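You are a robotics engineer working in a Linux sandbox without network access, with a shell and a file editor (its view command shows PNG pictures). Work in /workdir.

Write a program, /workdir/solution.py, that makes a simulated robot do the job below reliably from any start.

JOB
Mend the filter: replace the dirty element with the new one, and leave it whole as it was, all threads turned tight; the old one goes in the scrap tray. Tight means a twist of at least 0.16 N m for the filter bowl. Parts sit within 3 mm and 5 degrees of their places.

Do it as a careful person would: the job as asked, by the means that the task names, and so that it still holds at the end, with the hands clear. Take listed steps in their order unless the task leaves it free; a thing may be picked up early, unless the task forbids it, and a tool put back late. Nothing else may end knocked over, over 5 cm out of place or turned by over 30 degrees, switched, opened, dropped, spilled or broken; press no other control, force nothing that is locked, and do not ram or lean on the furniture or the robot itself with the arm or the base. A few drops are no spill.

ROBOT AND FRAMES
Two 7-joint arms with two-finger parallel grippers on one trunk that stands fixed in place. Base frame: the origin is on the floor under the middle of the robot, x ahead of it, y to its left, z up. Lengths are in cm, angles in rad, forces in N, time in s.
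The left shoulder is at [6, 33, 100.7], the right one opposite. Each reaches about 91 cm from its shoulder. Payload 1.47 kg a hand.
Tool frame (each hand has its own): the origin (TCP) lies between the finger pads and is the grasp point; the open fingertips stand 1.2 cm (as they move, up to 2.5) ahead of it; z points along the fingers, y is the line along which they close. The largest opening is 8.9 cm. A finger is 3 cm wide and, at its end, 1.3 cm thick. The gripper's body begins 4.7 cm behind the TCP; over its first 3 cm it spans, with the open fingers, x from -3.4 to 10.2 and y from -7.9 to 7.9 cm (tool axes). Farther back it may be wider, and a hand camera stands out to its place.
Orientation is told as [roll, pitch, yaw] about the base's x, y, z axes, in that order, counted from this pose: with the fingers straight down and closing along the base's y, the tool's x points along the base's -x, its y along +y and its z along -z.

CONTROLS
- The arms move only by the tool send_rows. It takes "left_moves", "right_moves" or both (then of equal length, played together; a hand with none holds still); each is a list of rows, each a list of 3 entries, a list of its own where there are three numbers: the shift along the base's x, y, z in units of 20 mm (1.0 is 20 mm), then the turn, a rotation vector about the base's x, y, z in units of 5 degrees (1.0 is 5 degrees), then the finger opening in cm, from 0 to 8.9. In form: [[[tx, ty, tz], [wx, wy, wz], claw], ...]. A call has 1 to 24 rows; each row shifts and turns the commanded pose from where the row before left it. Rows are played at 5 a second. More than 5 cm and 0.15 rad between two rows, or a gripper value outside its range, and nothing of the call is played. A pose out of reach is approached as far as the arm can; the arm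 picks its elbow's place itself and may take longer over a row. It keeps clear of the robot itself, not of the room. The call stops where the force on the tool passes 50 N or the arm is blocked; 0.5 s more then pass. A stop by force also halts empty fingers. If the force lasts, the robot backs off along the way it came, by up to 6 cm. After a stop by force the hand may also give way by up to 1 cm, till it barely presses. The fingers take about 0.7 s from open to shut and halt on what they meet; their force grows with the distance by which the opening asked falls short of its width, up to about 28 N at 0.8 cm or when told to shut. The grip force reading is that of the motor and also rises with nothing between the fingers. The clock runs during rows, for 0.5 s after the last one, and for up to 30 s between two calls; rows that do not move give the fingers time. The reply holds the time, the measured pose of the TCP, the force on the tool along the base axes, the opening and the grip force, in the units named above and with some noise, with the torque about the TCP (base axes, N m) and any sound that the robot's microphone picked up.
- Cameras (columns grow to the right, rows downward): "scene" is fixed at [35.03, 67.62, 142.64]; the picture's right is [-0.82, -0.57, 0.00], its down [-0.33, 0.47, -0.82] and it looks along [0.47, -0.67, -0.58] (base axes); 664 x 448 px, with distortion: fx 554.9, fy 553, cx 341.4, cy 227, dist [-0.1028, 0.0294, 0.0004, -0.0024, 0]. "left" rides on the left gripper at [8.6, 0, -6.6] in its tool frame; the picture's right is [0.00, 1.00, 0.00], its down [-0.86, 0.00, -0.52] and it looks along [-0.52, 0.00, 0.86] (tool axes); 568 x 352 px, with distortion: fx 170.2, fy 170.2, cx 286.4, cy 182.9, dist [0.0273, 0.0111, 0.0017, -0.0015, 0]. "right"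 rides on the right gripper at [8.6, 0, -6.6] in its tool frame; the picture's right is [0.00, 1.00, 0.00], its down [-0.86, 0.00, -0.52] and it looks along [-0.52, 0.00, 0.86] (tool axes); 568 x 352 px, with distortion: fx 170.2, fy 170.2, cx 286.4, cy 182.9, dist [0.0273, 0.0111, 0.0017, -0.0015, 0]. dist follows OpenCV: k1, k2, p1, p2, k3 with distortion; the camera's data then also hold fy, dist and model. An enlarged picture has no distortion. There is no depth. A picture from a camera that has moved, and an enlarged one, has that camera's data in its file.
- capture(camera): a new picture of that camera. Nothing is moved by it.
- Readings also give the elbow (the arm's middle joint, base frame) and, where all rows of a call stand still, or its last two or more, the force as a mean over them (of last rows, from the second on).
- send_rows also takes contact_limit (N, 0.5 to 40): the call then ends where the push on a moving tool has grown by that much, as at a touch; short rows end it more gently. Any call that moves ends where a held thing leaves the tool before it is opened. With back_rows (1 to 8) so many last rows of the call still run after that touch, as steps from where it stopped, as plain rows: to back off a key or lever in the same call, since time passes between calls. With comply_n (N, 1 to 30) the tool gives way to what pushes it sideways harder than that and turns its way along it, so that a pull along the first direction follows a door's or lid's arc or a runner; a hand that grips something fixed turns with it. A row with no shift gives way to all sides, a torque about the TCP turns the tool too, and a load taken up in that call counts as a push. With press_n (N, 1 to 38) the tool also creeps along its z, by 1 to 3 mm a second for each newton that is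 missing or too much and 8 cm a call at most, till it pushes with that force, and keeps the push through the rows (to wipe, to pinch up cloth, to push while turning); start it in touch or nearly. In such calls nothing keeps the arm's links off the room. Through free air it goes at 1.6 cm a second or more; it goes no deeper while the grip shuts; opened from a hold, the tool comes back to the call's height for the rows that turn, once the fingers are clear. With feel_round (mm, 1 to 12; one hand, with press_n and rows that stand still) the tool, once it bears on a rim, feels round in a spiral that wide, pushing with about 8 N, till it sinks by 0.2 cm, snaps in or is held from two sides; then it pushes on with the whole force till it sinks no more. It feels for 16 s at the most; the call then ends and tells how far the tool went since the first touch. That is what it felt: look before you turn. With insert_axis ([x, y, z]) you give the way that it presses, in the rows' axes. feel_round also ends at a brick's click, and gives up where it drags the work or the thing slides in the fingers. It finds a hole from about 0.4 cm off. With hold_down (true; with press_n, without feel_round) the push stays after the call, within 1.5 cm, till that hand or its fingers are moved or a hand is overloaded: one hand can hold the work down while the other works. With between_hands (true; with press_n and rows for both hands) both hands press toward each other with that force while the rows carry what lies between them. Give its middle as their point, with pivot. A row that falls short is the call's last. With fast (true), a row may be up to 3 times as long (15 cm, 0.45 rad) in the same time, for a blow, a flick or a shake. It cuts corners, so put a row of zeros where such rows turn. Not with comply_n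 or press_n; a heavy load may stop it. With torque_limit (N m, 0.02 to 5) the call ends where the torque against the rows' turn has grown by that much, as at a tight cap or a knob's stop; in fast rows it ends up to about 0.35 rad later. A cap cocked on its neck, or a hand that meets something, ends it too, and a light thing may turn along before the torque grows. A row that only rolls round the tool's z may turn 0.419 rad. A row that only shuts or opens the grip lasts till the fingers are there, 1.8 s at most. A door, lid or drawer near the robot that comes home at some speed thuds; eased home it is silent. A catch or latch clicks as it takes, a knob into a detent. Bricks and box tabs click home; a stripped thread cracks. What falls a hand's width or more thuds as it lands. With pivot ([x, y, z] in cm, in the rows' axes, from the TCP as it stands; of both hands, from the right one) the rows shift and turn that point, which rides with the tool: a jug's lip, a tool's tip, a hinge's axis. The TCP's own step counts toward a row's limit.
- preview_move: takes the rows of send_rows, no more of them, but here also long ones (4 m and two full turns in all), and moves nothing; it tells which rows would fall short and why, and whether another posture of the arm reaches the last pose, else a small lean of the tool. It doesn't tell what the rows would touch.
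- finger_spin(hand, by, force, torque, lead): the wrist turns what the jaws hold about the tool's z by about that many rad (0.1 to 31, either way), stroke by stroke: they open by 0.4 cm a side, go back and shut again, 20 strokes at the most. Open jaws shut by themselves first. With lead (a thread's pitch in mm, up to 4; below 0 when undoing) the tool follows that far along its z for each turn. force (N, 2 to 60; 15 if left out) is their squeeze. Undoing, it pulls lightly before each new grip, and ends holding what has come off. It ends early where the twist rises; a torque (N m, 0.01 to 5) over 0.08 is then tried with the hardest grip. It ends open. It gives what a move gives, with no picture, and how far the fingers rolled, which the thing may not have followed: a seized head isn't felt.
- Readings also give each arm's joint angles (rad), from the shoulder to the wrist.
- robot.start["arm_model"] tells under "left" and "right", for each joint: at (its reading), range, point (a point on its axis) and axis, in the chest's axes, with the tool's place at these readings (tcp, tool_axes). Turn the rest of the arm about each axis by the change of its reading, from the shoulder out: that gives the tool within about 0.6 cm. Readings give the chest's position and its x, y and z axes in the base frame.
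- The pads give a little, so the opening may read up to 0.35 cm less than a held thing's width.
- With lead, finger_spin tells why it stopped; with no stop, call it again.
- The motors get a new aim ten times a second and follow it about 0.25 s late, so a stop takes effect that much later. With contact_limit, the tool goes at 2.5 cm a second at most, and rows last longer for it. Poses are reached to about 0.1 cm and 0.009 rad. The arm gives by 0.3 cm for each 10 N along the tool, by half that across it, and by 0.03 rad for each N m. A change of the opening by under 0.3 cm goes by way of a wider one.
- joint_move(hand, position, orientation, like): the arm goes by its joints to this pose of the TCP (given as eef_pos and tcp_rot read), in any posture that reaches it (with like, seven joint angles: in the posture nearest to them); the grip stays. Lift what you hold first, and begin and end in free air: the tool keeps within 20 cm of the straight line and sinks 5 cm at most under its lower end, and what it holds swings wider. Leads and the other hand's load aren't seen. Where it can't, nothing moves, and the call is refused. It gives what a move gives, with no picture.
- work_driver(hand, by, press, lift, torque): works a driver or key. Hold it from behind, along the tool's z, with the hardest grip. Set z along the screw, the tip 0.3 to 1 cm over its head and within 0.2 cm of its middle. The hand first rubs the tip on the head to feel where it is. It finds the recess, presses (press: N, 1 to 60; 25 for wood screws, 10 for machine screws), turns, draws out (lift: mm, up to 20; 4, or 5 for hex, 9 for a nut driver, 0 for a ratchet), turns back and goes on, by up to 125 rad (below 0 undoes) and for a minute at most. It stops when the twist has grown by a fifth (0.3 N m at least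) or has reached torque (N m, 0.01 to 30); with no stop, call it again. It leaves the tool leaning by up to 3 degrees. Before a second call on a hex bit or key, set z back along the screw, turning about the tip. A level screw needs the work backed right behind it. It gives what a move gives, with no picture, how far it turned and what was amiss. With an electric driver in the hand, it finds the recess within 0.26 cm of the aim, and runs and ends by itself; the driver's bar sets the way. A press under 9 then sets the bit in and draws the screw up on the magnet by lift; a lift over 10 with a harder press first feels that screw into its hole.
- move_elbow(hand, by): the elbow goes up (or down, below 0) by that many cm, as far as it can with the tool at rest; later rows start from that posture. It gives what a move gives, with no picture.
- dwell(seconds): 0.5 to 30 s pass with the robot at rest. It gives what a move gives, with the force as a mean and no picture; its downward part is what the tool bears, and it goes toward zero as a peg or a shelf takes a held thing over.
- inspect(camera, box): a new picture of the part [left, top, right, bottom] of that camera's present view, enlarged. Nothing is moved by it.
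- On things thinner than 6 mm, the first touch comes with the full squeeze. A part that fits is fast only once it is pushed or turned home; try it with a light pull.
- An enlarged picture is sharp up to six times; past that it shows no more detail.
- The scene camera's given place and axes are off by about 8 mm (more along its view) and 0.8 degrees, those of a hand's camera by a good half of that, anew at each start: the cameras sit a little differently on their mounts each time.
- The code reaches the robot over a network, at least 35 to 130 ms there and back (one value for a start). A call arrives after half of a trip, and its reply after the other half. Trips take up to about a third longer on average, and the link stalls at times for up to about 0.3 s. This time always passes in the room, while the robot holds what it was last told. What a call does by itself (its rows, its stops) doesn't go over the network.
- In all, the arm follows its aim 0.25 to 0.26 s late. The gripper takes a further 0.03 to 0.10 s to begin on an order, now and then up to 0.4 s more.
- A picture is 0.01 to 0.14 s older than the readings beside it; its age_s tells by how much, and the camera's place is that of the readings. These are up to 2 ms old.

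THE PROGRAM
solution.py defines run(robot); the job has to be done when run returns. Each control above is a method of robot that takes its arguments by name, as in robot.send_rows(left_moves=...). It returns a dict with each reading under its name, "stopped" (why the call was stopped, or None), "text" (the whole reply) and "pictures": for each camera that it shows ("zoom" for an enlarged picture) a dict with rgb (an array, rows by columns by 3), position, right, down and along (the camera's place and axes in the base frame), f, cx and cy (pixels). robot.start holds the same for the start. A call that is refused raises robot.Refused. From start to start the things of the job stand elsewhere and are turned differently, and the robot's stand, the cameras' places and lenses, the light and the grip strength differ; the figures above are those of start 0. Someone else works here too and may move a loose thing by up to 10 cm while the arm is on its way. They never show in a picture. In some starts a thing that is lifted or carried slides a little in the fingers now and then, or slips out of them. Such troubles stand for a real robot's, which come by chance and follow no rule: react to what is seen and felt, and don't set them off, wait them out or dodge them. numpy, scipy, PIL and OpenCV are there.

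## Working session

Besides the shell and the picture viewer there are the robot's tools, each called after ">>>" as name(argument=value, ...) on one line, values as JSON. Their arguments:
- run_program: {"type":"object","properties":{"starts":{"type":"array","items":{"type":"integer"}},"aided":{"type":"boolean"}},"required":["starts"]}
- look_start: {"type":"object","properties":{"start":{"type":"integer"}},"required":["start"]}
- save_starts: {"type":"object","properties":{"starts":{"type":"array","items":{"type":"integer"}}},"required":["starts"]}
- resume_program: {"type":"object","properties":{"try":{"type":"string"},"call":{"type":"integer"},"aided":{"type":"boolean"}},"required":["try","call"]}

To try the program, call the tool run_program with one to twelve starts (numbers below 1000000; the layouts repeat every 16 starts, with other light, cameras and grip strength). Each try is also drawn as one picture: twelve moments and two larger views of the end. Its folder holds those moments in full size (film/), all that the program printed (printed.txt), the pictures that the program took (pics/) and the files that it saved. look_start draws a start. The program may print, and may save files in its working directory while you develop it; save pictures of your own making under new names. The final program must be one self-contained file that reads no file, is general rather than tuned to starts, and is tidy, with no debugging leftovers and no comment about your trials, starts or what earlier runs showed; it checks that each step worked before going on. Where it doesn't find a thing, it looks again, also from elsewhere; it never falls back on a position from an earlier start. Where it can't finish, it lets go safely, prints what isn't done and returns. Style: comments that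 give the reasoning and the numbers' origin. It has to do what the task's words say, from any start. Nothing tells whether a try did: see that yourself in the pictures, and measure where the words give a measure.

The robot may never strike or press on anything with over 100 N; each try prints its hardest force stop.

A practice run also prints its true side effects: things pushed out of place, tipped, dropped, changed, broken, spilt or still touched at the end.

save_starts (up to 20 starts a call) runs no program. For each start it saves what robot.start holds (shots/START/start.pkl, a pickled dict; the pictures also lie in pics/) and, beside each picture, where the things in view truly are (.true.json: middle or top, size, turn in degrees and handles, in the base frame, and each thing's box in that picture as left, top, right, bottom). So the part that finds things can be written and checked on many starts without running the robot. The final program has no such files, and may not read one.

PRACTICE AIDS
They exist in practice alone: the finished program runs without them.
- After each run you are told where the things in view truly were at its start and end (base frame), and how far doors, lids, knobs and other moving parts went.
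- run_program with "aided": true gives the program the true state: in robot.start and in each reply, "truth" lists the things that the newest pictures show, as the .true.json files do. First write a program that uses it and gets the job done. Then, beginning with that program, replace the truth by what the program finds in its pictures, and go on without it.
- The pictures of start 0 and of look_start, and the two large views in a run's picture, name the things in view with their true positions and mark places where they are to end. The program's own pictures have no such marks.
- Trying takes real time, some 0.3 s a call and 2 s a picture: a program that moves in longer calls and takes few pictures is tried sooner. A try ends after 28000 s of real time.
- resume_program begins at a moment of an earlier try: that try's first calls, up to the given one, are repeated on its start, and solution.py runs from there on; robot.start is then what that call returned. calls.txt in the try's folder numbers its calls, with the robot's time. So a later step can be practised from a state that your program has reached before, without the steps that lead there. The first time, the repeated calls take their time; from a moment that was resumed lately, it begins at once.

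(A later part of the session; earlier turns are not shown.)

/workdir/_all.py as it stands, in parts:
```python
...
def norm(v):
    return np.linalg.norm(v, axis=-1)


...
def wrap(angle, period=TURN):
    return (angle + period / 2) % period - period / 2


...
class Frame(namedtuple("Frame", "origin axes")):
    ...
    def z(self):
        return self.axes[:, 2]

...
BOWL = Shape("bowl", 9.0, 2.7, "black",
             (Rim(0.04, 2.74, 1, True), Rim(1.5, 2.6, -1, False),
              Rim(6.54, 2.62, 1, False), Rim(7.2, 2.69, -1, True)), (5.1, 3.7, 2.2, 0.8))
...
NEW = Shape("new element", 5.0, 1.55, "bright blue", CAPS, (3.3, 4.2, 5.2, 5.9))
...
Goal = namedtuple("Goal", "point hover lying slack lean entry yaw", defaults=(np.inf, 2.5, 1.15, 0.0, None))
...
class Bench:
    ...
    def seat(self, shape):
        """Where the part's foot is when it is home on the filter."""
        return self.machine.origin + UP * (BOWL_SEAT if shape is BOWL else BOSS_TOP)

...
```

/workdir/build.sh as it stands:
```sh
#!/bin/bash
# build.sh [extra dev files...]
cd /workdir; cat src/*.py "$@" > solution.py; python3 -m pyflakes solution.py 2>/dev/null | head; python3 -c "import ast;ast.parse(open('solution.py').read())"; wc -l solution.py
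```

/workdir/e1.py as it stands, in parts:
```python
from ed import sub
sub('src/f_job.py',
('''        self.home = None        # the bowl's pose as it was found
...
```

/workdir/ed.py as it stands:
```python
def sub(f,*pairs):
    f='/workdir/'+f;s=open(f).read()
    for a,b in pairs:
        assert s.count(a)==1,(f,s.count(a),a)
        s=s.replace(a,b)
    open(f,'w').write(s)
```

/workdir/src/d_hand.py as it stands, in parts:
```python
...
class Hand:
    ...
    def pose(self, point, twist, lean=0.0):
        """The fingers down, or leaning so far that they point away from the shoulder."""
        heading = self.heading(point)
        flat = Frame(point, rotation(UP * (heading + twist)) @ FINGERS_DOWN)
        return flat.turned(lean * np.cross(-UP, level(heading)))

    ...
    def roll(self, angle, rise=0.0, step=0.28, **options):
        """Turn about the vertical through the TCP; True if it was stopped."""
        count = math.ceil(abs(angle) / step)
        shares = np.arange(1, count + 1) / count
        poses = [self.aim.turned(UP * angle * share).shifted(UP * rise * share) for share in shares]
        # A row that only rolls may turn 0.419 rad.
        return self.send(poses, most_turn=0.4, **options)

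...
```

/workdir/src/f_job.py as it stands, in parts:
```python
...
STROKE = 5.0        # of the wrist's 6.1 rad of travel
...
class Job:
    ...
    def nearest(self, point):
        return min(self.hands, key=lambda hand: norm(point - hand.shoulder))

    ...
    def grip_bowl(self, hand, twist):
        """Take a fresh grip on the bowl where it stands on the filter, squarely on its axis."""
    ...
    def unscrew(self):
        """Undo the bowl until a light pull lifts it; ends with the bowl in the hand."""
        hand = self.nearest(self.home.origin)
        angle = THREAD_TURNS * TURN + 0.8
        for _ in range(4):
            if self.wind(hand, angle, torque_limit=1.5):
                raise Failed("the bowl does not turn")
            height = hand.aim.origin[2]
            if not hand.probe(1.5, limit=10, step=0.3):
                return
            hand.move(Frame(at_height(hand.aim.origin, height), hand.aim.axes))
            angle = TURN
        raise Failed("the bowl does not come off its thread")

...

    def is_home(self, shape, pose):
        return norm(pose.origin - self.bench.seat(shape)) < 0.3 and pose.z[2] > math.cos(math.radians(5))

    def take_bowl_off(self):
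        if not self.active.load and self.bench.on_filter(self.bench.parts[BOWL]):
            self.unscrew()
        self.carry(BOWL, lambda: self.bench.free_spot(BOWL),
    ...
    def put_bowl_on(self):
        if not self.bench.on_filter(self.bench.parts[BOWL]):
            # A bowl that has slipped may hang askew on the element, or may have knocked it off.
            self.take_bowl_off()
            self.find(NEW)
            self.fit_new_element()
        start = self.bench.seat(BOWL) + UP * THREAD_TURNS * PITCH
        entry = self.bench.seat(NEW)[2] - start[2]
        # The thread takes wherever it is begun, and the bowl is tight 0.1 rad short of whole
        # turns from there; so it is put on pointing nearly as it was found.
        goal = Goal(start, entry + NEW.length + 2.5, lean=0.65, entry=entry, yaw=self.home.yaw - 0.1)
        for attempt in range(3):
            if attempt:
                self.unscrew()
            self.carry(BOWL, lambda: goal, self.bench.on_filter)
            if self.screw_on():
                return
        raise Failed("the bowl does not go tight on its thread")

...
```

```bash
cd /workdir && cp -r src src_042 && python3 - <<'EOF'
from ed import sub
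sub('src/f_job.py',
('''        hand = self.nearest(self.home.origin)
        # The seal is squeezed''',
'''        hand = self.nearest(self.home.origin)
        # The thread takes wherever it is begun, and the bowl is tight 0.11 rad short of whole turns
        # from there. So it is first turned backward, till its fin points nearly as it was found.
        back = max(0.0, wrap(self.home.yaw - 0.11 - self.bench.parts[BOWL].yaw, math.pi))
        self.grip_bowl(hand, math.pi + STROKE / 2 - back)
        if back > 0.01:
            hand.roll(back, torque_limit=1.5)
        # The seal is squeezed'''),
('''        # The thread takes wherever it is begun, and the bowl is tight 0.1 rad short of whole
        # turns from there; so it is put on pointing nearly as it was found.
        goal = Goal(start, entry + NEW.length + 2.5, lean=0.65, entry=entry, yaw=self.home.yaw - 0.1)''',
'''        # It may turn by 0.1 rad in the fingers on the way, and has to be left some way to turn backward.
        goal = Goal(start, entry + NEW.length + 2.5, lean=0.65, entry=entry, yaw=self.home.yaw - 0.35)'''))
EOF
./build.sh tail.py
```

```text
1659 solution.py
```

>>> run_program(starts=[32,39,46,47], aided=true)

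```text
start 32: the program ran to its end; ended at 378 s after 265 calls; force stops 0; side effects: none; picture: runs/043_start32/film.png
truly, at the start (base frame, cm): element middle [72.9, 20.5, 76.5], turned 51.0 degrees; filter bowl middle [68.5, 4.0, 83.0], turned -90.0 degrees; dirty element middle [68.5, 4.0, 82.0], turned -90.0 degrees; filter scrap top [62.3, -18.3, 74.4], turned -122.0 degrees; scrap tray middle [62.3, -18.3, 75.7], turned -122.0 degrees
truly, at the end (base frame, cm): element middle [68.5, 3.9, 82.0], turned -10.0 degrees; filter bowl middle [68.5, 4.0, 83.0], turned -102.0 degrees; dirty element middle [62.3, -18.3, 76.9], turned -112.0 degrees; filter scrap top [62.3, -18.3, 74.4], turned -122.0 degrees; scrap tray middle [62.3, -18.3, 75.7], turned -122.0 degrees
done: find the parts
done: take the bowl off
done: put the dirty element in the scrap tray
done: fit the new element
the bowl has left the fingers
the bowl's last steps took 0.22 N m
done: screw the bowl on tight

start 39: the program ran to its end; ended at 378 s after 254 calls; force stops 0; side effects: none; picture: runs/043_start39/film.png
truly, at the start (base frame, cm): element middle [65.1, 32.1, 76.5], turned 103.0 degrees; filter bowl middle [68.5, 4.0, 83.0], turned -90.0 degrees; dirty element middle [68.5, 4.0, 82.0], turned -90.0 degrees; filter scrap top [72.0, -24.4, 74.4], turned -64.0 degrees; scrap tray middle [72.0, -24.4, 75.7], turned -64.0 degrees
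truly, at the end (base frame, cm): element middle [68.5, 4.0, 82.0], turned 74.0 degrees; filter bowl middle [68.5, 4.0, 83.0], turned -104.0 degrees; dirty element middle [72.2, -24.3, 76.9], turned -120.0 degrees; filter scrap top [72.0, -24.4, 74.4], turned -64.0 degrees; scrap tray middle [72.0, -24.4, 75.7], turned -64.0 degrees
done: find the parts
done: take the bowl off
done: put the dirty element in the scrap tray
done: fit the new element
the bowl's last steps took 0.22 N m
done: screw the bowl on tight

start 46: the program ran to its end; ended at 346 s after 234 calls; force stops 0; side effects: none; picture: runs/043_start46/film.png
truly, at the start (base frame, cm): element middle [65.1, 22.5, 76.5], turned -65.0 degrees; filter bowl middle [68.5, 4.0, 83.0], turned -90.0 degrees; dirty element middle [68.5, 4.0, 82.0], turned -90.0 degrees; filter scrap top [63.1, -25.6, 74.4], turned -88.0 degrees
truly, at the end (base frame, cm): element middle [68.4, 4.0, 82.0], turned -82.0 degrees; filter bowl middle [68.5, 4.0, 83.0], turned -103.0 degrees; dirty element middle [62.9, -25.7, 76.9], turned -105.0 degrees; filter scrap top [63.1, -25.6, 74.4], turned -88.0 degrees; scrap tray middle [63.1, -25.6, 75.7], turned -88.0 degrees
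done: find the parts
done: take the bowl off
done: put the dirty element in the scrap tray
done: fit the new element
the bowl's last steps took 0.22 N m
done: screw the bowl on tight

start 47: the program ran to its end; ended at 388 s after 244 calls; force stops 0; side effects: none; picture: runs/043_start47/film.png
truly, at the start (base frame, cm): element middle [69.7, 20.8, 76.5], turned -23.0 degrees; filter bowl middle [68.5, -1.0, 83.0], turned -90.0 degrees; dirty element middle [68.5, -1.0, 82.0], turned -90.0 degrees; filter scrap top [60.6, -24.3, 74.4], turned -120.0 degrees; plastic cup middle [35.0, 73.0, 90.8], turned -81.0 degrees; plastic cup middle [22.0, 73.0, 90.8], turned -90.0 degrees; cup stack middle [35.0, 73.0, 87.7], turned -81.0 degrees; cup stack middle [22.0, 73.0, 87.7], turned -90.0 degrees; plastic cup middle [35.0, 86.0, 90.8], turned -63.0 degrees; scrap tray middle [60.6, -24.3, 75.7], turned -120.0 degrees; plastic cup middle [22.0, 86.0, 90.8], turned -72.0 degrees; cup stack middle [35.0, 86.0, 87.7], turned -63.0 degrees; cup stack middle [22.0, 86.0, 87.7], turned -72.0 degrees; duct tape middle [55.0, 80.0, 82.4], turned 0.0 degrees
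truly, at the end (base frame, cm): element middle [68.5, -0.9, 82.0], turned -42.0 degrees; filter bowl middle [68.5, -1.0, 83.0], turned -104.0 degrees; dirty element middle [60.7, -24.4, 76.9], turned -120.0 degrees; filter scrap top [60.7, -24.3, 74.4], turned -120.0 degrees; scrap tray middle [60.7, -24.3, 75.7], turned -120.0 degrees
done: find the parts
done: take the bowl off
done: put the dirty element in the scrap tray
done: fit the new element
the bowl's last steps took 0.25 N m
done: screw the bowl on tight
```

```bash
cd /workdir && python3 - <<'EOF'
from ed import sub
sub('src/f_job.py', ('yaw=self.home.yaw - 0.35)', 'yaw=self.home.yaw - 1.3)'))
EOF
./build.sh tail.py; for d in runs/043*; do echo "== $d  $(grep -E 'FIT.*spot bowl' $d/log.txt | tail -2 | awk '{print $NF}' | tr '\n' ' ')"; grep -E "screw_on/roll" $d/log.txt | cut -c1-200; done
```

```text
1659 solution.py
== runs/043_start32  -110.0) -102.0) 
231 319.8 l put_bowl_on/screw_on/roll 1 [68.53, 3.94, 84.06] [0.0, -0.005, -1.099] F [4.5, 0.6, 0.6] Tz -0.71 w 5.24 q [0.641, 0.34, 1.218, 2.33, 1.016]  
== runs/043_start39  -110.0) -104.0) 
217 318.0 l put_bowl_on/screw_on/roll 1 [68.51, 4.01, 84.15] [0.0, 0.002, -1.096] F [0.0, 0.4, 0.0] Tz -0.82 w 5.23 q [0.78, 0.613, 1.297, 2.232, 0.986]  
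== runs/043_start46  -111.0) -103.0) 
201 291.9 l put_bowl_on/screw_on/roll 1 [68.53, 3.89, 84.1] [0.0, 0.0, -1.11] F [7.5, -2.0, -0.2] Tz -0.95 w 5.22 q [0.789, 0.639, 1.304, 2.211, 0.983]  
== runs/043_start47  -106.0) -104.0) 
212 327.5 r put_bowl_on/screw_on/roll 1 [68.56, -1.03, 84.26] [0.002, -0.004, -0.196] F [3.5, 4.4, 0.1] Tz -0.61 w 5.21 q [0.426, -0.091, 1.264, -2.438, 0.869]  
```

>>> run_program(starts=[46,47], aided=true)

```text
start 46: the program ran to its end; ended at 359 s after 247 calls; force stops 0; side effects: none; picture: runs/044_start46/film.png
truly, at the start (base frame, cm): element middle [65.1, 22.5, 76.5], turned -65.0 degrees; filter bowl middle [68.5, 4.0, 83.0], turned -90.0 degrees; dirty element middle [68.5, 4.0, 82.0], turned -90.0 degrees; filter scrap top [63.1, -25.6, 74.4], turned -88.0 degrees
truly, at the end (base frame, cm): element middle [68.5, 3.9, 82.0], turned -78.0 degrees; filter bowl middle [68.5, 4.0, 83.0], turned -160.0 degrees; dirty element middle [63.1, -25.4, 76.9], turned -106.0 degrees; filter scrap top [63.1, -25.6, 74.4], turned -88.0 degrees; scrap tray middle [63.1, -25.6, 75.7], turned -88.0 degrees
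done: find the parts
done: take the bowl off
done: put the dirty element in the scrap tray
done: fit the new element
the bowl's last steps took 0.23 N m
done: screw the bowl on tight

start 47: the program ran to its end; ended at 547 s after 365 calls; force stops 0; side effects: none; picture: runs/044_start47/film.png
truly, at the start (base frame, cm): element middle [69.7, 20.8, 76.5], turned -23.0 degrees; filter bowl middle [68.5, -1.0, 83.0], turned -90.0 degrees; dirty element middle [68.5, -1.0, 82.0], turned -90.0 degrees; filter scrap top [60.6, -24.3, 74.4], turned -120.0 degrees; plastic cup middle [35.0, 73.0, 90.8], turned -81.0 degrees; plastic cup middle [22.0, 73.0, 90.8], turned -90.0 degrees; cup stack middle [35.0, 73.0, 87.7], turned -81.0 degrees; cup stack middle [22.0, 73.0, 87.7], turned -90.0 degrees; plastic cup middle [35.0, 86.0, 90.8], turned -63.0 degrees; scrap tray middle [60.6, -24.3, 75.7], turned -120.0 degrees; plastic cup middle [22.0, 86.0, 90.8], turned -72.0 degrees; cup stack middle [35.0, 86.0, 87.7], turned -63.0 degrees; cup stack middle [22.0, 86.0, 87.7], turned -72.0 degrees; duct tape middle [55.0, 80.0, 82.4], turned 0.0 degrees
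truly, at the end (base frame, cm): element middle [68.5, -1.0, 82.0], turned -42.0 degrees; filter bowl middle [68.5, -1.0, 83.0], turned 26.0 degrees; dirty element middle [60.6, -24.3, 76.9], turned -120.0 degrees; filter scrap top [60.7, -24.3, 74.4], turned -120.0 degrees; scrap tray middle [60.7, -24.3, 75.7], turned -120.0 degrees
done: find the parts
done: take the bowl off
done: put the dirty element in the scrap tray
done: fit the new element
the bowl has left the fingers
the bowl has left the fingers
the bowl's last steps took 0.22 N m
done: screw the bowl on tight
```

```bash
cd /workdir && for d in runs/044*; do echo "== $d  $(grep -E 'FIT.*spot bowl' $d/log.txt | tail -2 | awk '{print $NF}' | tr '\n' ' ')"; grep -E -B2 -A3 "screw_on/roll" $d/log.txt | cut -c1-300; done; echo; grep -E "unscrew" runs/039_start46/log.txt | cut -c1-220;  grep -E "unscrew" runs/039_start32/log.txt | cut -c1-220
```

```text
== runs/044_start46  -165.0) -160.0) 
207 294.8 l screw_on/grip_bowl/creep_to 3 [68.42, 4.13, 84.27] [0.002, -0.003, -2.266] F [0.0, 0.3, 0.0] Tz 0.0 w 7.2 q [0.714, 0.478, 1.253, 1.107, 1.011]  
208 296.7 l grip_bowl/grip/set_fingers 3 [68.53, 4.07, 84.34] [0.005, -0.003, -2.267] F [2.5, -1.6, 1.3] Tz 0.0 w 5.16 q [0.714, 0.48, 1.253, 1.107, 1.007]  
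209 299.1 l put_bowl_on/screw_on/roll 5 [68.52, 3.96, 84.37] [-0.002, -0.007, -1.099] F [4.9, -1.8, 1.7] Tz -0.7 w 5.09 q [0.792, 0.644, 1.3, 2.217, 0.995]  
210 303.2 l screw_on/wind/roll 18 [68.53, 4.02, 84.22] [0.0, -0.005, 0.204] F [4.0, -1.8, 1.6] Tz 0.01 w 5.09 q [0.398, -0.063, 1.19, -2.475, 1.026]  
211 305.0 l wind/grip_bowl/set_fingers 3 [68.54, 4.02, 84.23] [0.0, -0.005, 0.201] F [0.0, -0.6, -0.4] Tz 0.01 w 6.64 q [0.398, -0.063, 1.192, -2.478, 1.025]  
212 308.4 l wind/grip_bowl/roll 14 [68.41, 3.94, 84.11] [0.0, 0.002, -1.073] F [0.8, 0.3, 0.0] Tz 0.01 w 6.64 q [0.792, 0.635, 1.299, 2.246, 0.993]  
== runs/044_start47  19.0) 26.0) 
331 481.9 r screw_on/grip_bowl/probe 15 [68.54, -1.08, 84.22] [0.0, 0.005, -1.3] F [0.0, 0.2, 0.8] Tz 0.0 w 7.18 q [0.377, -0.173, 1.267, -1.304, 0.869]  
332 483.5 r grip_bowl/grip/set_fingers 3 [68.53, -1.08, 84.24] [0.0, 0.005, -1.3] F [0.9, -0.1, -0.1] Tz -0.01 w 5.18 q [0.377, -0.173, 1.269, -1.306, 0.869]  
333 485.9 r put_bowl_on/screw_on/roll 5 [68.42, -1.01, 84.26] [0.002, 0.009, -0.187] F [-2.9, -0.3, 1.3] Tz -0.69 w 5.18 q [0.307, -0.326, 1.306, -2.363, 0.84]  
334 490.1 r screw_on/wind/roll 18 [68.47, -1.08, 84.11] [0.002, 0.009, 1.108] F [-5.6, -1.8, 2.4] Tz 0.03 w 5.18 q [0.641, 0.34, 1.311, 2.382, 0.833]  
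335 492.0 r wind/grip_bowl/set_fingers 3 [68.46, -1.08, 84.11] [0.002, 0.008, 1.105] F [-0.5, -0.1, 0.3] Tz 0.0 w 6.62 q [0.642, 0.34, 1.307, 2.386, 0.838]  
336 495.6 r wind/grip_bowl/roll 14 [68.56, -1.07, 84.03] [-0.002, 0.005, -0.171] F [-0.2, 0.0, 0.5] Tz -0.03 w 6.62 q [0.291, -0.368, 1.306, -2.365, 0.841]  

71 99.0 l unscrew/wind/roll 18 [68.47, 4.04, 83.84] [0.002, -0.002, -1.077] F [11.9, -4.3, -1.4] Tz 0.02 w 5.15 q [0.819, 0.689, 1.302, 2.22]  
77 111.7 l unscrew/wind/roll 18 [68.49, 4.01, 83.83] [-0.002, -0.003, -1.079] F [1.7, -3.4, 0.5] Tz -0.06 w 5.16 q [0.799, 0.661, 1.299, 2.231]  
84 124.9 l unscrew/wind/roll 18 [68.48, 4.0, 84.09] [0.0, -0.005, -1.071] F [-1.1, -1.1, 0.3] Tz -0.03 w 5.2 q [0.817, 0.696, 1.311, 2.224]  
90 137.2 l unscrew/wind/roll 17 [68.45, 4.19, 84.26] [0.0, 0.002, -1.414] F [1.7, 2.9, -1.5] Tz -0.01 w 5.15 q [0.794, 0.639, 1.3, 1.901]  
91 138.7 l take_bowl_off/unscrew/probe 5 [68.31, 4.03, 85.8] [-0.002, -0.003, -1.422] F [0.6, 0.1, -0.5] Tz 0.03 w 5.15 q [0.792, 0.63, 1.326, 1.901]  
69 97.5 l unscrew/wind/roll 18 [68.47, 4.02, 83.79] [-0.002, 0.0, -1.07] F [-2.0, 4.9, 1.0] Tz -0.04 w 5.14 q [0.801, 0.667, 1.302, 2.239]  
74 109.3 l unscrew/wind/roll 18 [68.51, 3.98, 83.99] [0.0, 0.004, -1.07] F [1.9, 2.9, -0.8] Tz -0.03 w 5.17 q [0.789, 0.641, 1.306, 2.251]  
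78 119.7 l unscrew/wind/roll 18 [68.49, 4.01, 84.16] [0.001, -0.002, -1.07] F [1.5, 1.9, 1.4] Tz 0.0 w 5.2 q [0.799, 0.653, 1.3, 2.244]  
83 130.6 l unscrew/wind/roll 17 [68.49, 3.9, 84.3] [0.0, 0.0, -1.417] F [-0.7, 1.2, 0.4] Tz -0.04 w 5.15 q [0.777, 0.611, 1.297, 1.913]  
84 132.2 l take_bowl_off/unscrew/probe 5 [68.5, 3.9, 85.81] [0.0, -0.002, -1.421] F [-0.6, 0.1, -0.3] Tz 0.0 w 5.15 q [0.771, 0.6, 1.328, 1.918]  
```

```bash
cd /workdir && rm -r src && cp -r src_042 src && python3 - <<'EOF'
from ed import sub
sub('src/f_job.py',
('''    def is_home(self, shape, pose):
        return norm(pose.origin - self.bench.seat(shape)) < 0.3 and pose.z[2] > math.cos(math.radians(5))
''',
'''    def is_home(self, shape, pose):
        # An element is alike all round, but the bowl has its fin, whose direction is seen to 1 degree.
        if shape is BOWL and abs(wrap(pose.yaw - self.home.yaw, math.pi)) > math.radians(4):
            return False
        return norm(pose.origin - self.bench.seat(shape)) < 0.3 and pose.z[2] > math.cos(math.radians(5))
'''),
('''        # The thread takes wherever it is begun, and the bowl is tight 0.1 rad short of whole
        # turns from there; so it is put on pointing nearly as it was found.
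        goal = Goal(start, entry + NEW.length + 2.5, lean=0.65, entry=entry, yaw=self.home.yaw - 0.1)
        for attempt in range(3):''',
'''        # The thread takes wherever it is begun, and the bowl is tight 0.11 rad short of whole
        # turns from there; so it is put on pointing nearly as it was found. If it has turned in
        # the fingers on the way, it ends pointing elsewhere and has to be put on anew.
        goal = Goal(start, entry + NEW.length + 2.5, lean=0.65, entry=entry, yaw=self.home.yaw - 0.11)
        for attempt in range(4):'''),
('"the bowl does not go tight on its thread"', '"the bowl does not end tight and in its place"'))
EOF
cat > askew.py <<'EOF'

# ======== development: put the bowl on 0.2 rad off the first time ========
_put = Job.put
def _put_off(self, hand, goal):
    if goal.yaw is not None and not hasattr(self, 'offed'):
        self.offed = True
        goal = goal._replace(yaw=goal.yaw + (0.2 if int(self.bench.tray.origin[1]) % 2 else -0.2))
    return _put(self, hand, goal)
Job.put = _put_off
EOF
./build.sh askew.py tail.py
```

```text
1667 solution.py
```

>>> run_program(starts=[32,33,34,35,37,38,39,40,43,45,46,47], aided=true)

```text
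start 32: the program ran to its end; ended at 513 s after 339 calls; force stops 0; side effects: none; picture: runs/045_start32/film.png
truly, at the start (base frame, cm): element middle [72.9, 20.5, 76.5], turned 51.0 degrees; filter bowl middle [68.5, 4.0, 83.0], turned -90.0 degrees; dirty element middle [68.5, 4.0, 82.0], turned -90.0 degrees; filter scrap top [62.3, -18.3, 74.4], turned -122.0 degrees; scrap tray middle [62.3, -18.3, 75.7], turned -122.0 degrees
truly, at the end (base frame, cm): element middle [68.5, 4.0, 82.0], turned -16.0 degrees; filter bowl middle [68.5, 4.0, 83.0], turned -92.0 degrees; dirty element middle [62.3, -18.2, 76.9], turned -119.0 degrees; filter scrap top [62.3, -18.3, 74.4], turned -122.0 degrees; scrap tray middle [62.3, -18.3, 75.7], turned -122.0 degrees
done: find the parts
done: take the bowl off
done: put the dirty element in the scrap tray
the new element has left the fingers
done: fit the new element
the bowl's last steps took 0.22 N m
the bowl's last steps took 0.25 N m
done: screw the bowl on tight

start 33: the program ran to its end; ended at 495 s after 333 calls; force stops 0; side effects: none; picture: runs/045_start33/film.png
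truly, at the start (base frame, cm): element middle [69.8, 25.3, 76.5], turned -150.0 degrees; filter bowl middle [68.5, 14.0, 83.0], turned -90.0 degrees; dirty element middle [68.5, 14.0, 82.0], turned -90.0 degrees; filter scrap top [61.0, -12.1, 74.4], turned -73.0 degrees; scrap tray middle [61.0, -12.1, 75.7], turned -73.0 degrees
truly, at the end (base frame, cm): element middle [68.5, 14.0, 82.0], turned -121.0 degrees; filter bowl middle [68.5, 14.0, 83.0], turned -90.0 degrees; dirty element middle [61.0, -12.1, 76.9], turned -165.0 degrees; filter scrap top [61.0, -12.1, 74.4], turned -73.0 degrees; scrap tray middle [61.0, -12.1, 75.7], turned -73.0 degrees
done: find the parts
done: take the bowl off
done: put the dirty element in the scrap tray
done: fit the new element
the bowl's last steps took 0.21 N m
the bowl's last steps took 0.23 N m
done: screw the bowl on tight

start 34: the program ran to its end; ended at 506 s after 320 calls; force stops 0; side effects: none; picture: runs/045_start34/film.png
truly, at the start (base frame, cm): element middle [55.7, 18.1, 76.5], turned 82.0 degrees; filter bowl middle [68.5, 4.0, 83.0], turned -90.0 degrees; dirty element middle [68.5, 4.0, 82.0], turned -90.0 degrees; filter scrap top [60.8, -19.1, 74.4], turned -61.0 degrees; scrap tray middle [60.8, -19.1, 75.7], turned -61.0 degrees
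truly, at the end (base frame, cm): element middle [68.4, 4.0, 82.0], turned 158.0 degrees; filter bowl middle [68.5, 4.0, 83.0], turned -89.0 degrees; dirty element middle [60.8, -18.9, 76.9], turned 135.0 degrees; filter scrap top [60.8, -19.1, 74.4], turned -61.0 degrees; scrap tray middle [60.8, -19.1, 75.7], turned -61.0 degrees
done: find the parts
done: take the bowl off
done: put the dirty element in the scrap tray
done: fit the new element
the bowl's last steps took 0.23 N m
the bowl's last steps took 0.23 N m
done: screw the bowl on tight

start 35: the program ran to its end; ended at 482 s after 315 calls; force stops 0; side effects: none; picture: runs/045_start35/film.png
truly, at the start (base frame, cm): element middle [74.7, 17.4, 76.5], turned -155.0 degrees; filter bowl middle [68.5, 9.0, 83.0], turned -90.0 degrees; dirty element middle [68.5, 9.0, 82.0], turned -90.0 degrees; filter scrap top [67.0, -20.7, 74.4], turned -95.0 degrees; scrap tray middle [67.0, -20.7, 75.7], turned -95.0 degrees
truly, at the end (base frame, cm): element middle [68.5, 8.9, 82.0], turned -171.0 degrees; filter bowl middle [68.5, 9.0, 83.0], turned -92.0 degrees; dirty element middle [67.2, -20.5, 76.9], turned -136.0 degrees; filter scrap top [67.0, -20.7, 74.4], turned -95.0 degrees; scrap tray middle [67.0, -20.7, 75.7], turned -95.0 degrees
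done: find the parts
done: take the bowl off
done: put the dirty element in the scrap tray
done: fit the new element
the bowl's last steps took 0.22 N m
the bowl's last steps took 0.22 N m
done: screw the bowl on tight

start 37: the program ran to its end; ended at 539 s after 342 calls; force stops 0; side effects: none; picture: runs/045_start37/film.png
truly, at the start (base frame, cm): element middle [73.5, 13.4, 76.5], turned -32.0 degrees; filter bowl middle [68.5, 4.0, 83.0], turned -90.0 degrees; dirty element middle [68.5, 4.0, 82.0], turned -90.0 degrees; filter scrap top [61.1, -13.6, 74.4], turned -110.0 degrees; scrap tray middle [61.1, -13.6, 75.7], turned -110.0 degrees
truly, at the end (base frame, cm): element middle [68.5, 4.0, 82.0], turned -46.0 degrees; filter bowl middle [68.5, 4.0, 83.0], turned -90.0 degrees; dirty element middle [61.1, -13.5, 76.9], turned 44.0 degrees; filter scrap top [61.1, -13.6, 74.4], turned -110.0 degrees; scrap tray middle [61.1, -13.6, 75.7], turned -110.0 degrees
done: find the parts
done: take the bowl off
done: put the dirty element in the scrap tray
done: fit the new element
the bowl's last steps took 0.24 N m
the bowl's last steps took 0.23 N m
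done: screw the bowl on tight

start 38: the program ran to its end; ended at 587 s after 377 calls; force stops 0; side effects: none; picture: runs/045_start38/film.png
truly, at the start (base frame, cm): element middle [70.6, 14.0, 76.5], turned 18.0 degrees; filter bowl middle [68.5, 4.0, 83.0], turned -90.0 degrees; dirty element middle [68.5, 4.0, 82.0], turned -90.0 degrees; filter scrap top [61.9, -14.6, 74.4], turned -113.0 degrees; scrap tray middle [61.9, -14.6, 75.7], turned -113.0 degrees
truly, at the end (base frame, cm): element middle [68.5, 4.0, 82.0], turned 3.0 degrees; filter bowl middle [68.5, 4.0, 83.0], turned -88.0 degrees; dirty element middle [62.1, -14.8, 76.9], turned -165.0 degrees; filter scrap top [61.9, -14.6, 74.4], turned -113.0 degrees; scrap tray middle [61.9, -14.6, 75.7], turned -113.0 degrees
done: find the parts
done: take the bowl off
done: put the dirty element in the scrap tray
done: fit the new element
the bowl's last steps took 0.21 N m
the bowl's last steps took 0.21 N m
the bowl's last steps took 0.21 N m
done: screw the bowl on tight

start 39: the program ran to its end; ended at 518 s after 321 calls; force stops 0; side effects: none; picture: runs/045_start39/film.png
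truly, at the start (base frame, cm): element middle [65.1, 32.1, 76.5], turned 103.0 degrees; filter bowl middle [68.5, 4.0, 83.0], turned -90.0 degrees; dirty element middle [68.5, 4.0, 82.0], turned -90.0 degrees; filter scrap top [72.0, -24.4, 74.4], turned -64.0 degrees; scrap tray middle [72.0, -24.4, 75.7], turned -64.0 degrees
truly, at the end (base frame, cm): element middle [68.5, 3.9, 82.0], turned 75.0 degrees; filter bowl middle [68.5, 4.0, 83.0], turned -91.0 degrees; dirty element middle [72.3, -24.2, 76.9], turned -120.0 degrees; filter scrap top [72.0, -24.4, 74.4], turned -64.0 degrees; scrap tray middle [72.0, -24.4, 75.7], turned -64.0 degrees
done: find the parts
done: take the bowl off
done: put the dirty element in the scrap tray
done: fit the new element
the bowl's last steps took 0.22 N m
the bowl's last steps took 0.21 N m
done: screw the bowl on tight

start 40: the program ran to its end; ended at 654 s after 470 calls; force stops 0; side effects: none; picture: runs/045_start40/film.png
truly, at the start (base frame, cm): element middle [59.4, 19.7, 76.5], turned -43.0 degrees; filter bowl middle [68.5, 9.0, 83.0], turned -90.0 degrees; dirty element middle [68.5, 9.0, 82.0], turned -90.0 degrees; filter scrap top [67.2, -14.3, 74.4], turned -60.0 degrees; scrap tray middle [67.2, -14.3, 75.7], turned -60.0 degrees
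truly, at the end (base frame, cm): element middle [68.5, 9.0, 82.0], turned -58.0 degrees; filter bowl middle [68.5, 9.0, 83.0], turned -88.0 degrees; dirty element middle [67.4, -14.4, 76.9], turned -105.0 degrees; filter scrap top [67.2, -14.3, 74.4], turned -60.0 degrees; scrap tray middle [67.2, -14.3, 75.7], turned -60.0 degrees
done: find the parts
the bowl has left the fingers
done: take the bowl off
done: put the dirty element in the scrap tray
done: fit the new element
the bowl's last steps took 0.21 N m
the bowl's last steps took 0.22 N m
done: screw the bowl on tight

start 43: the program ran to its end; ended at 484 s after 322 calls; force stops 0; side effects: none; picture: runs/045_start43/film.png
truly, at the start (base frame, cm): element middle [62.3, 10.6, 76.5], turned -168.0 degrees; filter bowl middle [68.5, -1.0, 83.0], turned -90.0 degrees; dirty element middle [68.5, -1.0, 82.0], turned -90.0 degrees; filter scrap top [70.3, -23.0, 74.4], turned -79.0 degrees
truly, at the end (base frame, cm): element middle [68.5, -0.9, 82.0], turned 176.0 degrees; filter bowl middle [68.5, -1.0, 83.0], turned -89.0 degrees; dirty element middle [70.1, -22.9, 76.9], turned -105.0 degrees; filter scrap top [70.3, -23.0, 74.4], turned -79.0 degrees; scrap tray middle [70.3, -23.0, 75.7], turned -79.0 degrees
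done: find the parts
done: take the bowl off
done: put the dirty element in the scrap tray
done: fit the new element
the bowl's last steps took 0.21 N m
the bowl's last steps took 0.23 N m
done: screw the bowl on tight

start 45: the program ran to its end; ended at 557 s after 347 calls; force stops 0; side effects: none; picture: runs/045_start45/film.png
truly, at the start (base frame, cm): element middle [56.5, 19.2, 76.5], turned -44.0 degrees; filter bowl middle [68.5, 9.0, 83.0], turned -90.0 degrees; dirty element middle [68.5, 9.0, 82.0], turned -90.0 degrees; filter scrap top [69.1, -21.9, 74.4], turned -89.0 degrees
truly, at the end (base frame, cm): element middle [68.5, 9.1, 82.0], turned 31.0 degrees; filter bowl middle [68.5, 9.0, 83.0], turned -90.0 degrees; dirty element middle [69.4, -21.9, 76.9], turned -130.0 degrees; filter scrap top [69.1, -21.9, 74.4], turned -89.0 degrees; scrap tray middle [69.1, -21.9, 75.7], turned -89.0 degrees
done: find the parts
done: take the bowl off
done: put the dirty element in the scrap tray
the new element has left the fingers
done: fit the new element
the bowl's last steps took 0.22 N m
the bowl's last steps took 0.21 N m
done: screw the bowl on tight

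start 46: the program ran to its end; ended at 497 s after 325 calls; force stops 0; side effects: none; picture: runs/045_start46/film.png
truly, at the start (base frame, cm): element middle [65.1, 22.5, 76.5], turned -65.0 degrees; filter bowl middle [68.5, 4.0, 83.0], turned -90.0 degrees; dirty element middle [68.5, 4.0, 82.0], turned -90.0 degrees; filter scrap top [63.1, -25.6, 74.4], turned -88.0 degrees
truly, at the end (base frame, cm): element middle [68.6, 4.0, 82.0], turned -78.0 degrees; filter bowl middle [68.5, 4.0, 83.0], turned -92.0 degrees; dirty element middle [63.0, -25.5, 76.9], turned 90.0 degrees; filter scrap top [63.1, -25.6, 74.4], turned -88.0 degrees; scrap tray middle [63.1, -25.6, 75.7], turned -88.0 degrees
done: find the parts
done: take the bowl off
done: put the dirty element in the scrap tray
done: fit the new element
the bowl's last steps took 0.23 N m
the bowl's last steps took 0.23 N m
done: screw the bowl on tight

start 47: the program ran to its end; ended at 614 s after 363 calls; force stops 0; side effects: none; picture: runs/045_start47/film.png
truly, at the start (base frame, cm): element middle [69.7, 20.8, 76.5], turned -23.0 degrees; filter bowl middle [68.5, -1.0, 83.0], turned -90.0 degrees; dirty element middle [68.5, -1.0, 82.0], turned -90.0 degrees; filter scrap top [60.6, -24.3, 74.4], turned -120.0 degrees; plastic cup middle [35.0, 73.0, 90.8], turned -81.0 degrees; plastic cup middle [22.0, 73.0, 90.8], turned -90.0 degrees; cup stack middle [35.0, 73.0, 87.7], turned -81.0 degrees; cup stack middle [22.0, 73.0, 87.7], turned -90.0 degrees; plastic cup middle [35.0, 86.0, 90.8], turned -63.0 degrees; scrap tray middle [60.6, -24.3, 75.7], turned -120.0 degrees; plastic cup middle [22.0, 86.0, 90.8], turned -72.0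 degrees; cup stack middle [35.0, 86.0, 87.7], turned -63.0 degrees; cup stack middle [22.0, 86.0, 87.7], turned -72.0 degrees; duct tape middle [55.0, 80.0, 82.4], turned 0.0 degrees
truly, at the end (base frame, cm): element middle [68.5, -1.0, 82.0], turned -44.0 degrees; filter bowl middle [68.5, -1.0, 83.0], turned -88.0 degrees; dirty element middle [60.6, -24.4, 76.9], turned 21.0 degrees; filter scrap top [60.6, -24.3, 74.4], turned -120.0 degrees; scrap tray middle [60.6, -24.3, 75.7], turned -120.0 degrees
done: find the parts
done: take the bowl off
the dirty element has left the fingers
done: put the dirty element in the scrap tray
done: fit the new element
the bowl's last steps took 0.24 N m
the bowl's last steps took 0.21 N m
done: screw the bowl on tight
```

```bash
cd /workdir && for d in runs/045*; do echo "== $d  $(sed -n '/done: fit the new/,$p' $d/log.txt | grep -E 'FIT.*(spot|check_load) bowl' | awk '{print $NF}' | tr '\n' ' ')  maxTz $(grep -o 'Tz [-0-9.]*' $d/log.txt | awk '{v=$2<0?-$2:$2; if(v>m)m=v} END{print m}')"; grep -i -E "crack|thud|blocked" $d/log.txt | cut -c1-60,150-330 | head -3; done; ./build.sh; python3 -m pyflakes solution.py; grep -c development solution.py; diff solution_042.py solution.py; cp solution.py solution_046.py; md5sum solution.py
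```

```text
== runs/045_start32  -31.0) -31.0) -105.0) -105.0) -97.0) -97.0) -97.0) -92.0)   maxTz 0.34
149 221.2 l hover/travel/move 13 [70.59, 12.15, 86.88] [0.00] STOP stopped in row 11 (left hand): the held thing left the tool; the commanded pose is now the measured one >> heard: thud
== runs/045_start33  -43.0) -43.0) -43.0) -43.0) -43.0) -43.0) -43.0) -43.0) -43.0) -43.0) -43.0) -43.0) -43.0) -43.0) -43.0) -43.0) -43.0) -43.0) -43.0) -43.0) -43.0) -43.0) -43.0) -43.0) -43.0) -43.0) -43.0) -43.0) -117.0) -117.0) -110.0) -95.0) -95.0) -90.0)   maxTz 0.28
== runs/045_start34  -30.0) -30.0) -109.0) -109.0) -102.0) -96.0) -96.0) -89.0)   maxTz 0.29
== runs/045_start35  -43.0) -43.0) -108.0) -108.0) -101.0) -99.0) -101.0) -92.0)   maxTz 0.29
== runs/045_start37  -31.0) -31.0) -81.0) -81.0) -75.0) -96.0) -96.0) -90.0)   maxTz 0.29
== runs/045_start38  -45.0) -45.0) -108.0) -107.0) -100.0) -97.0) -97.0) -86.0) -96.0) -96.0) -88.0)   maxTz 0.28
== runs/045_start39  -46.0) -46.0) -46.0) -46.0) 65.0) 62.0) 69.0) -97.0) -98.0) -91.0)   maxTz 0.28
== runs/045_start40  -58.0) -58.0) -107.0) -108.0) -100.0) -96.0) -96.0) -88.0)   maxTz 0.28
== runs/045_start43  -45.0) -45.0) -108.0) -108.0) -98.0) -96.0) -96.0) -89.0)   maxTz 0.27
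== runs/045_start45  -45.0) -45.0) -84.0) -79.0) -71.0) -96.0) -95.0) -90.0)   maxTz 0.27
== runs/045_start46  -32.0) -32.0) -85.0) -85.0) -78.0) -97.0) -97.0) -92.0)   maxTz 0.29
== runs/045_start47  -31.0) -31.0) -108.0) -107.0) -102.0) -97.0) -97.0) -88.0)   maxTz 0.31
119 203.2 r hover/travel/move 17 [61.18, -22.21, 87.32] [0.098] STOP stopped in row 15 (right hand): the held thing left the tool; the commanded pose is now the measured one >> heard: thud
1604 solution.py
0
1527a1528,1530
>         # An element is alike all round, but the bowl has its fin, whose direction is seen to 1 degree.
>         if shape is BOWL and abs(wrap(pose.yaw - self.home.yaw, math.pi)) > math.radians(4):
>             return False
1560,1563c1563,1567
<         # The thread takes wherever it is begun, and the bowl is tight 0.1 rad short of whole
<         # turns from there; so it is put on pointing nearly as it was found.
<         goal = Goal(start, entry + NEW.length + 2.5, lean=0.65, entry=entry, yaw=self.home.yaw - 0.1)
<         for attempt in range(3):
---
>         # The thread takes wherever it is begun, and the bowl is tight 0.11 rad short of whole
>         # turns from there; so it is put on pointing nearly as it was found. If it has turned in
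>         # the fingers on the way, it ends pointing elsewhere and has to be put on anew.
>         goal = Goal(start, entry + NEW.length + 2.5, lean=0.65, entry=entry, yaw=self.home.yaw - 0.11)
>         for attempt in range(4):
1569c1573
<         raise Failed("the bowl does not go tight on its thread")
---
>         raise Failed("the bowl does not end tight and in its place")
f4f23649cade6590b6fff8a4a59500fb  solution.py
python3.13: No module named pyflakes
```

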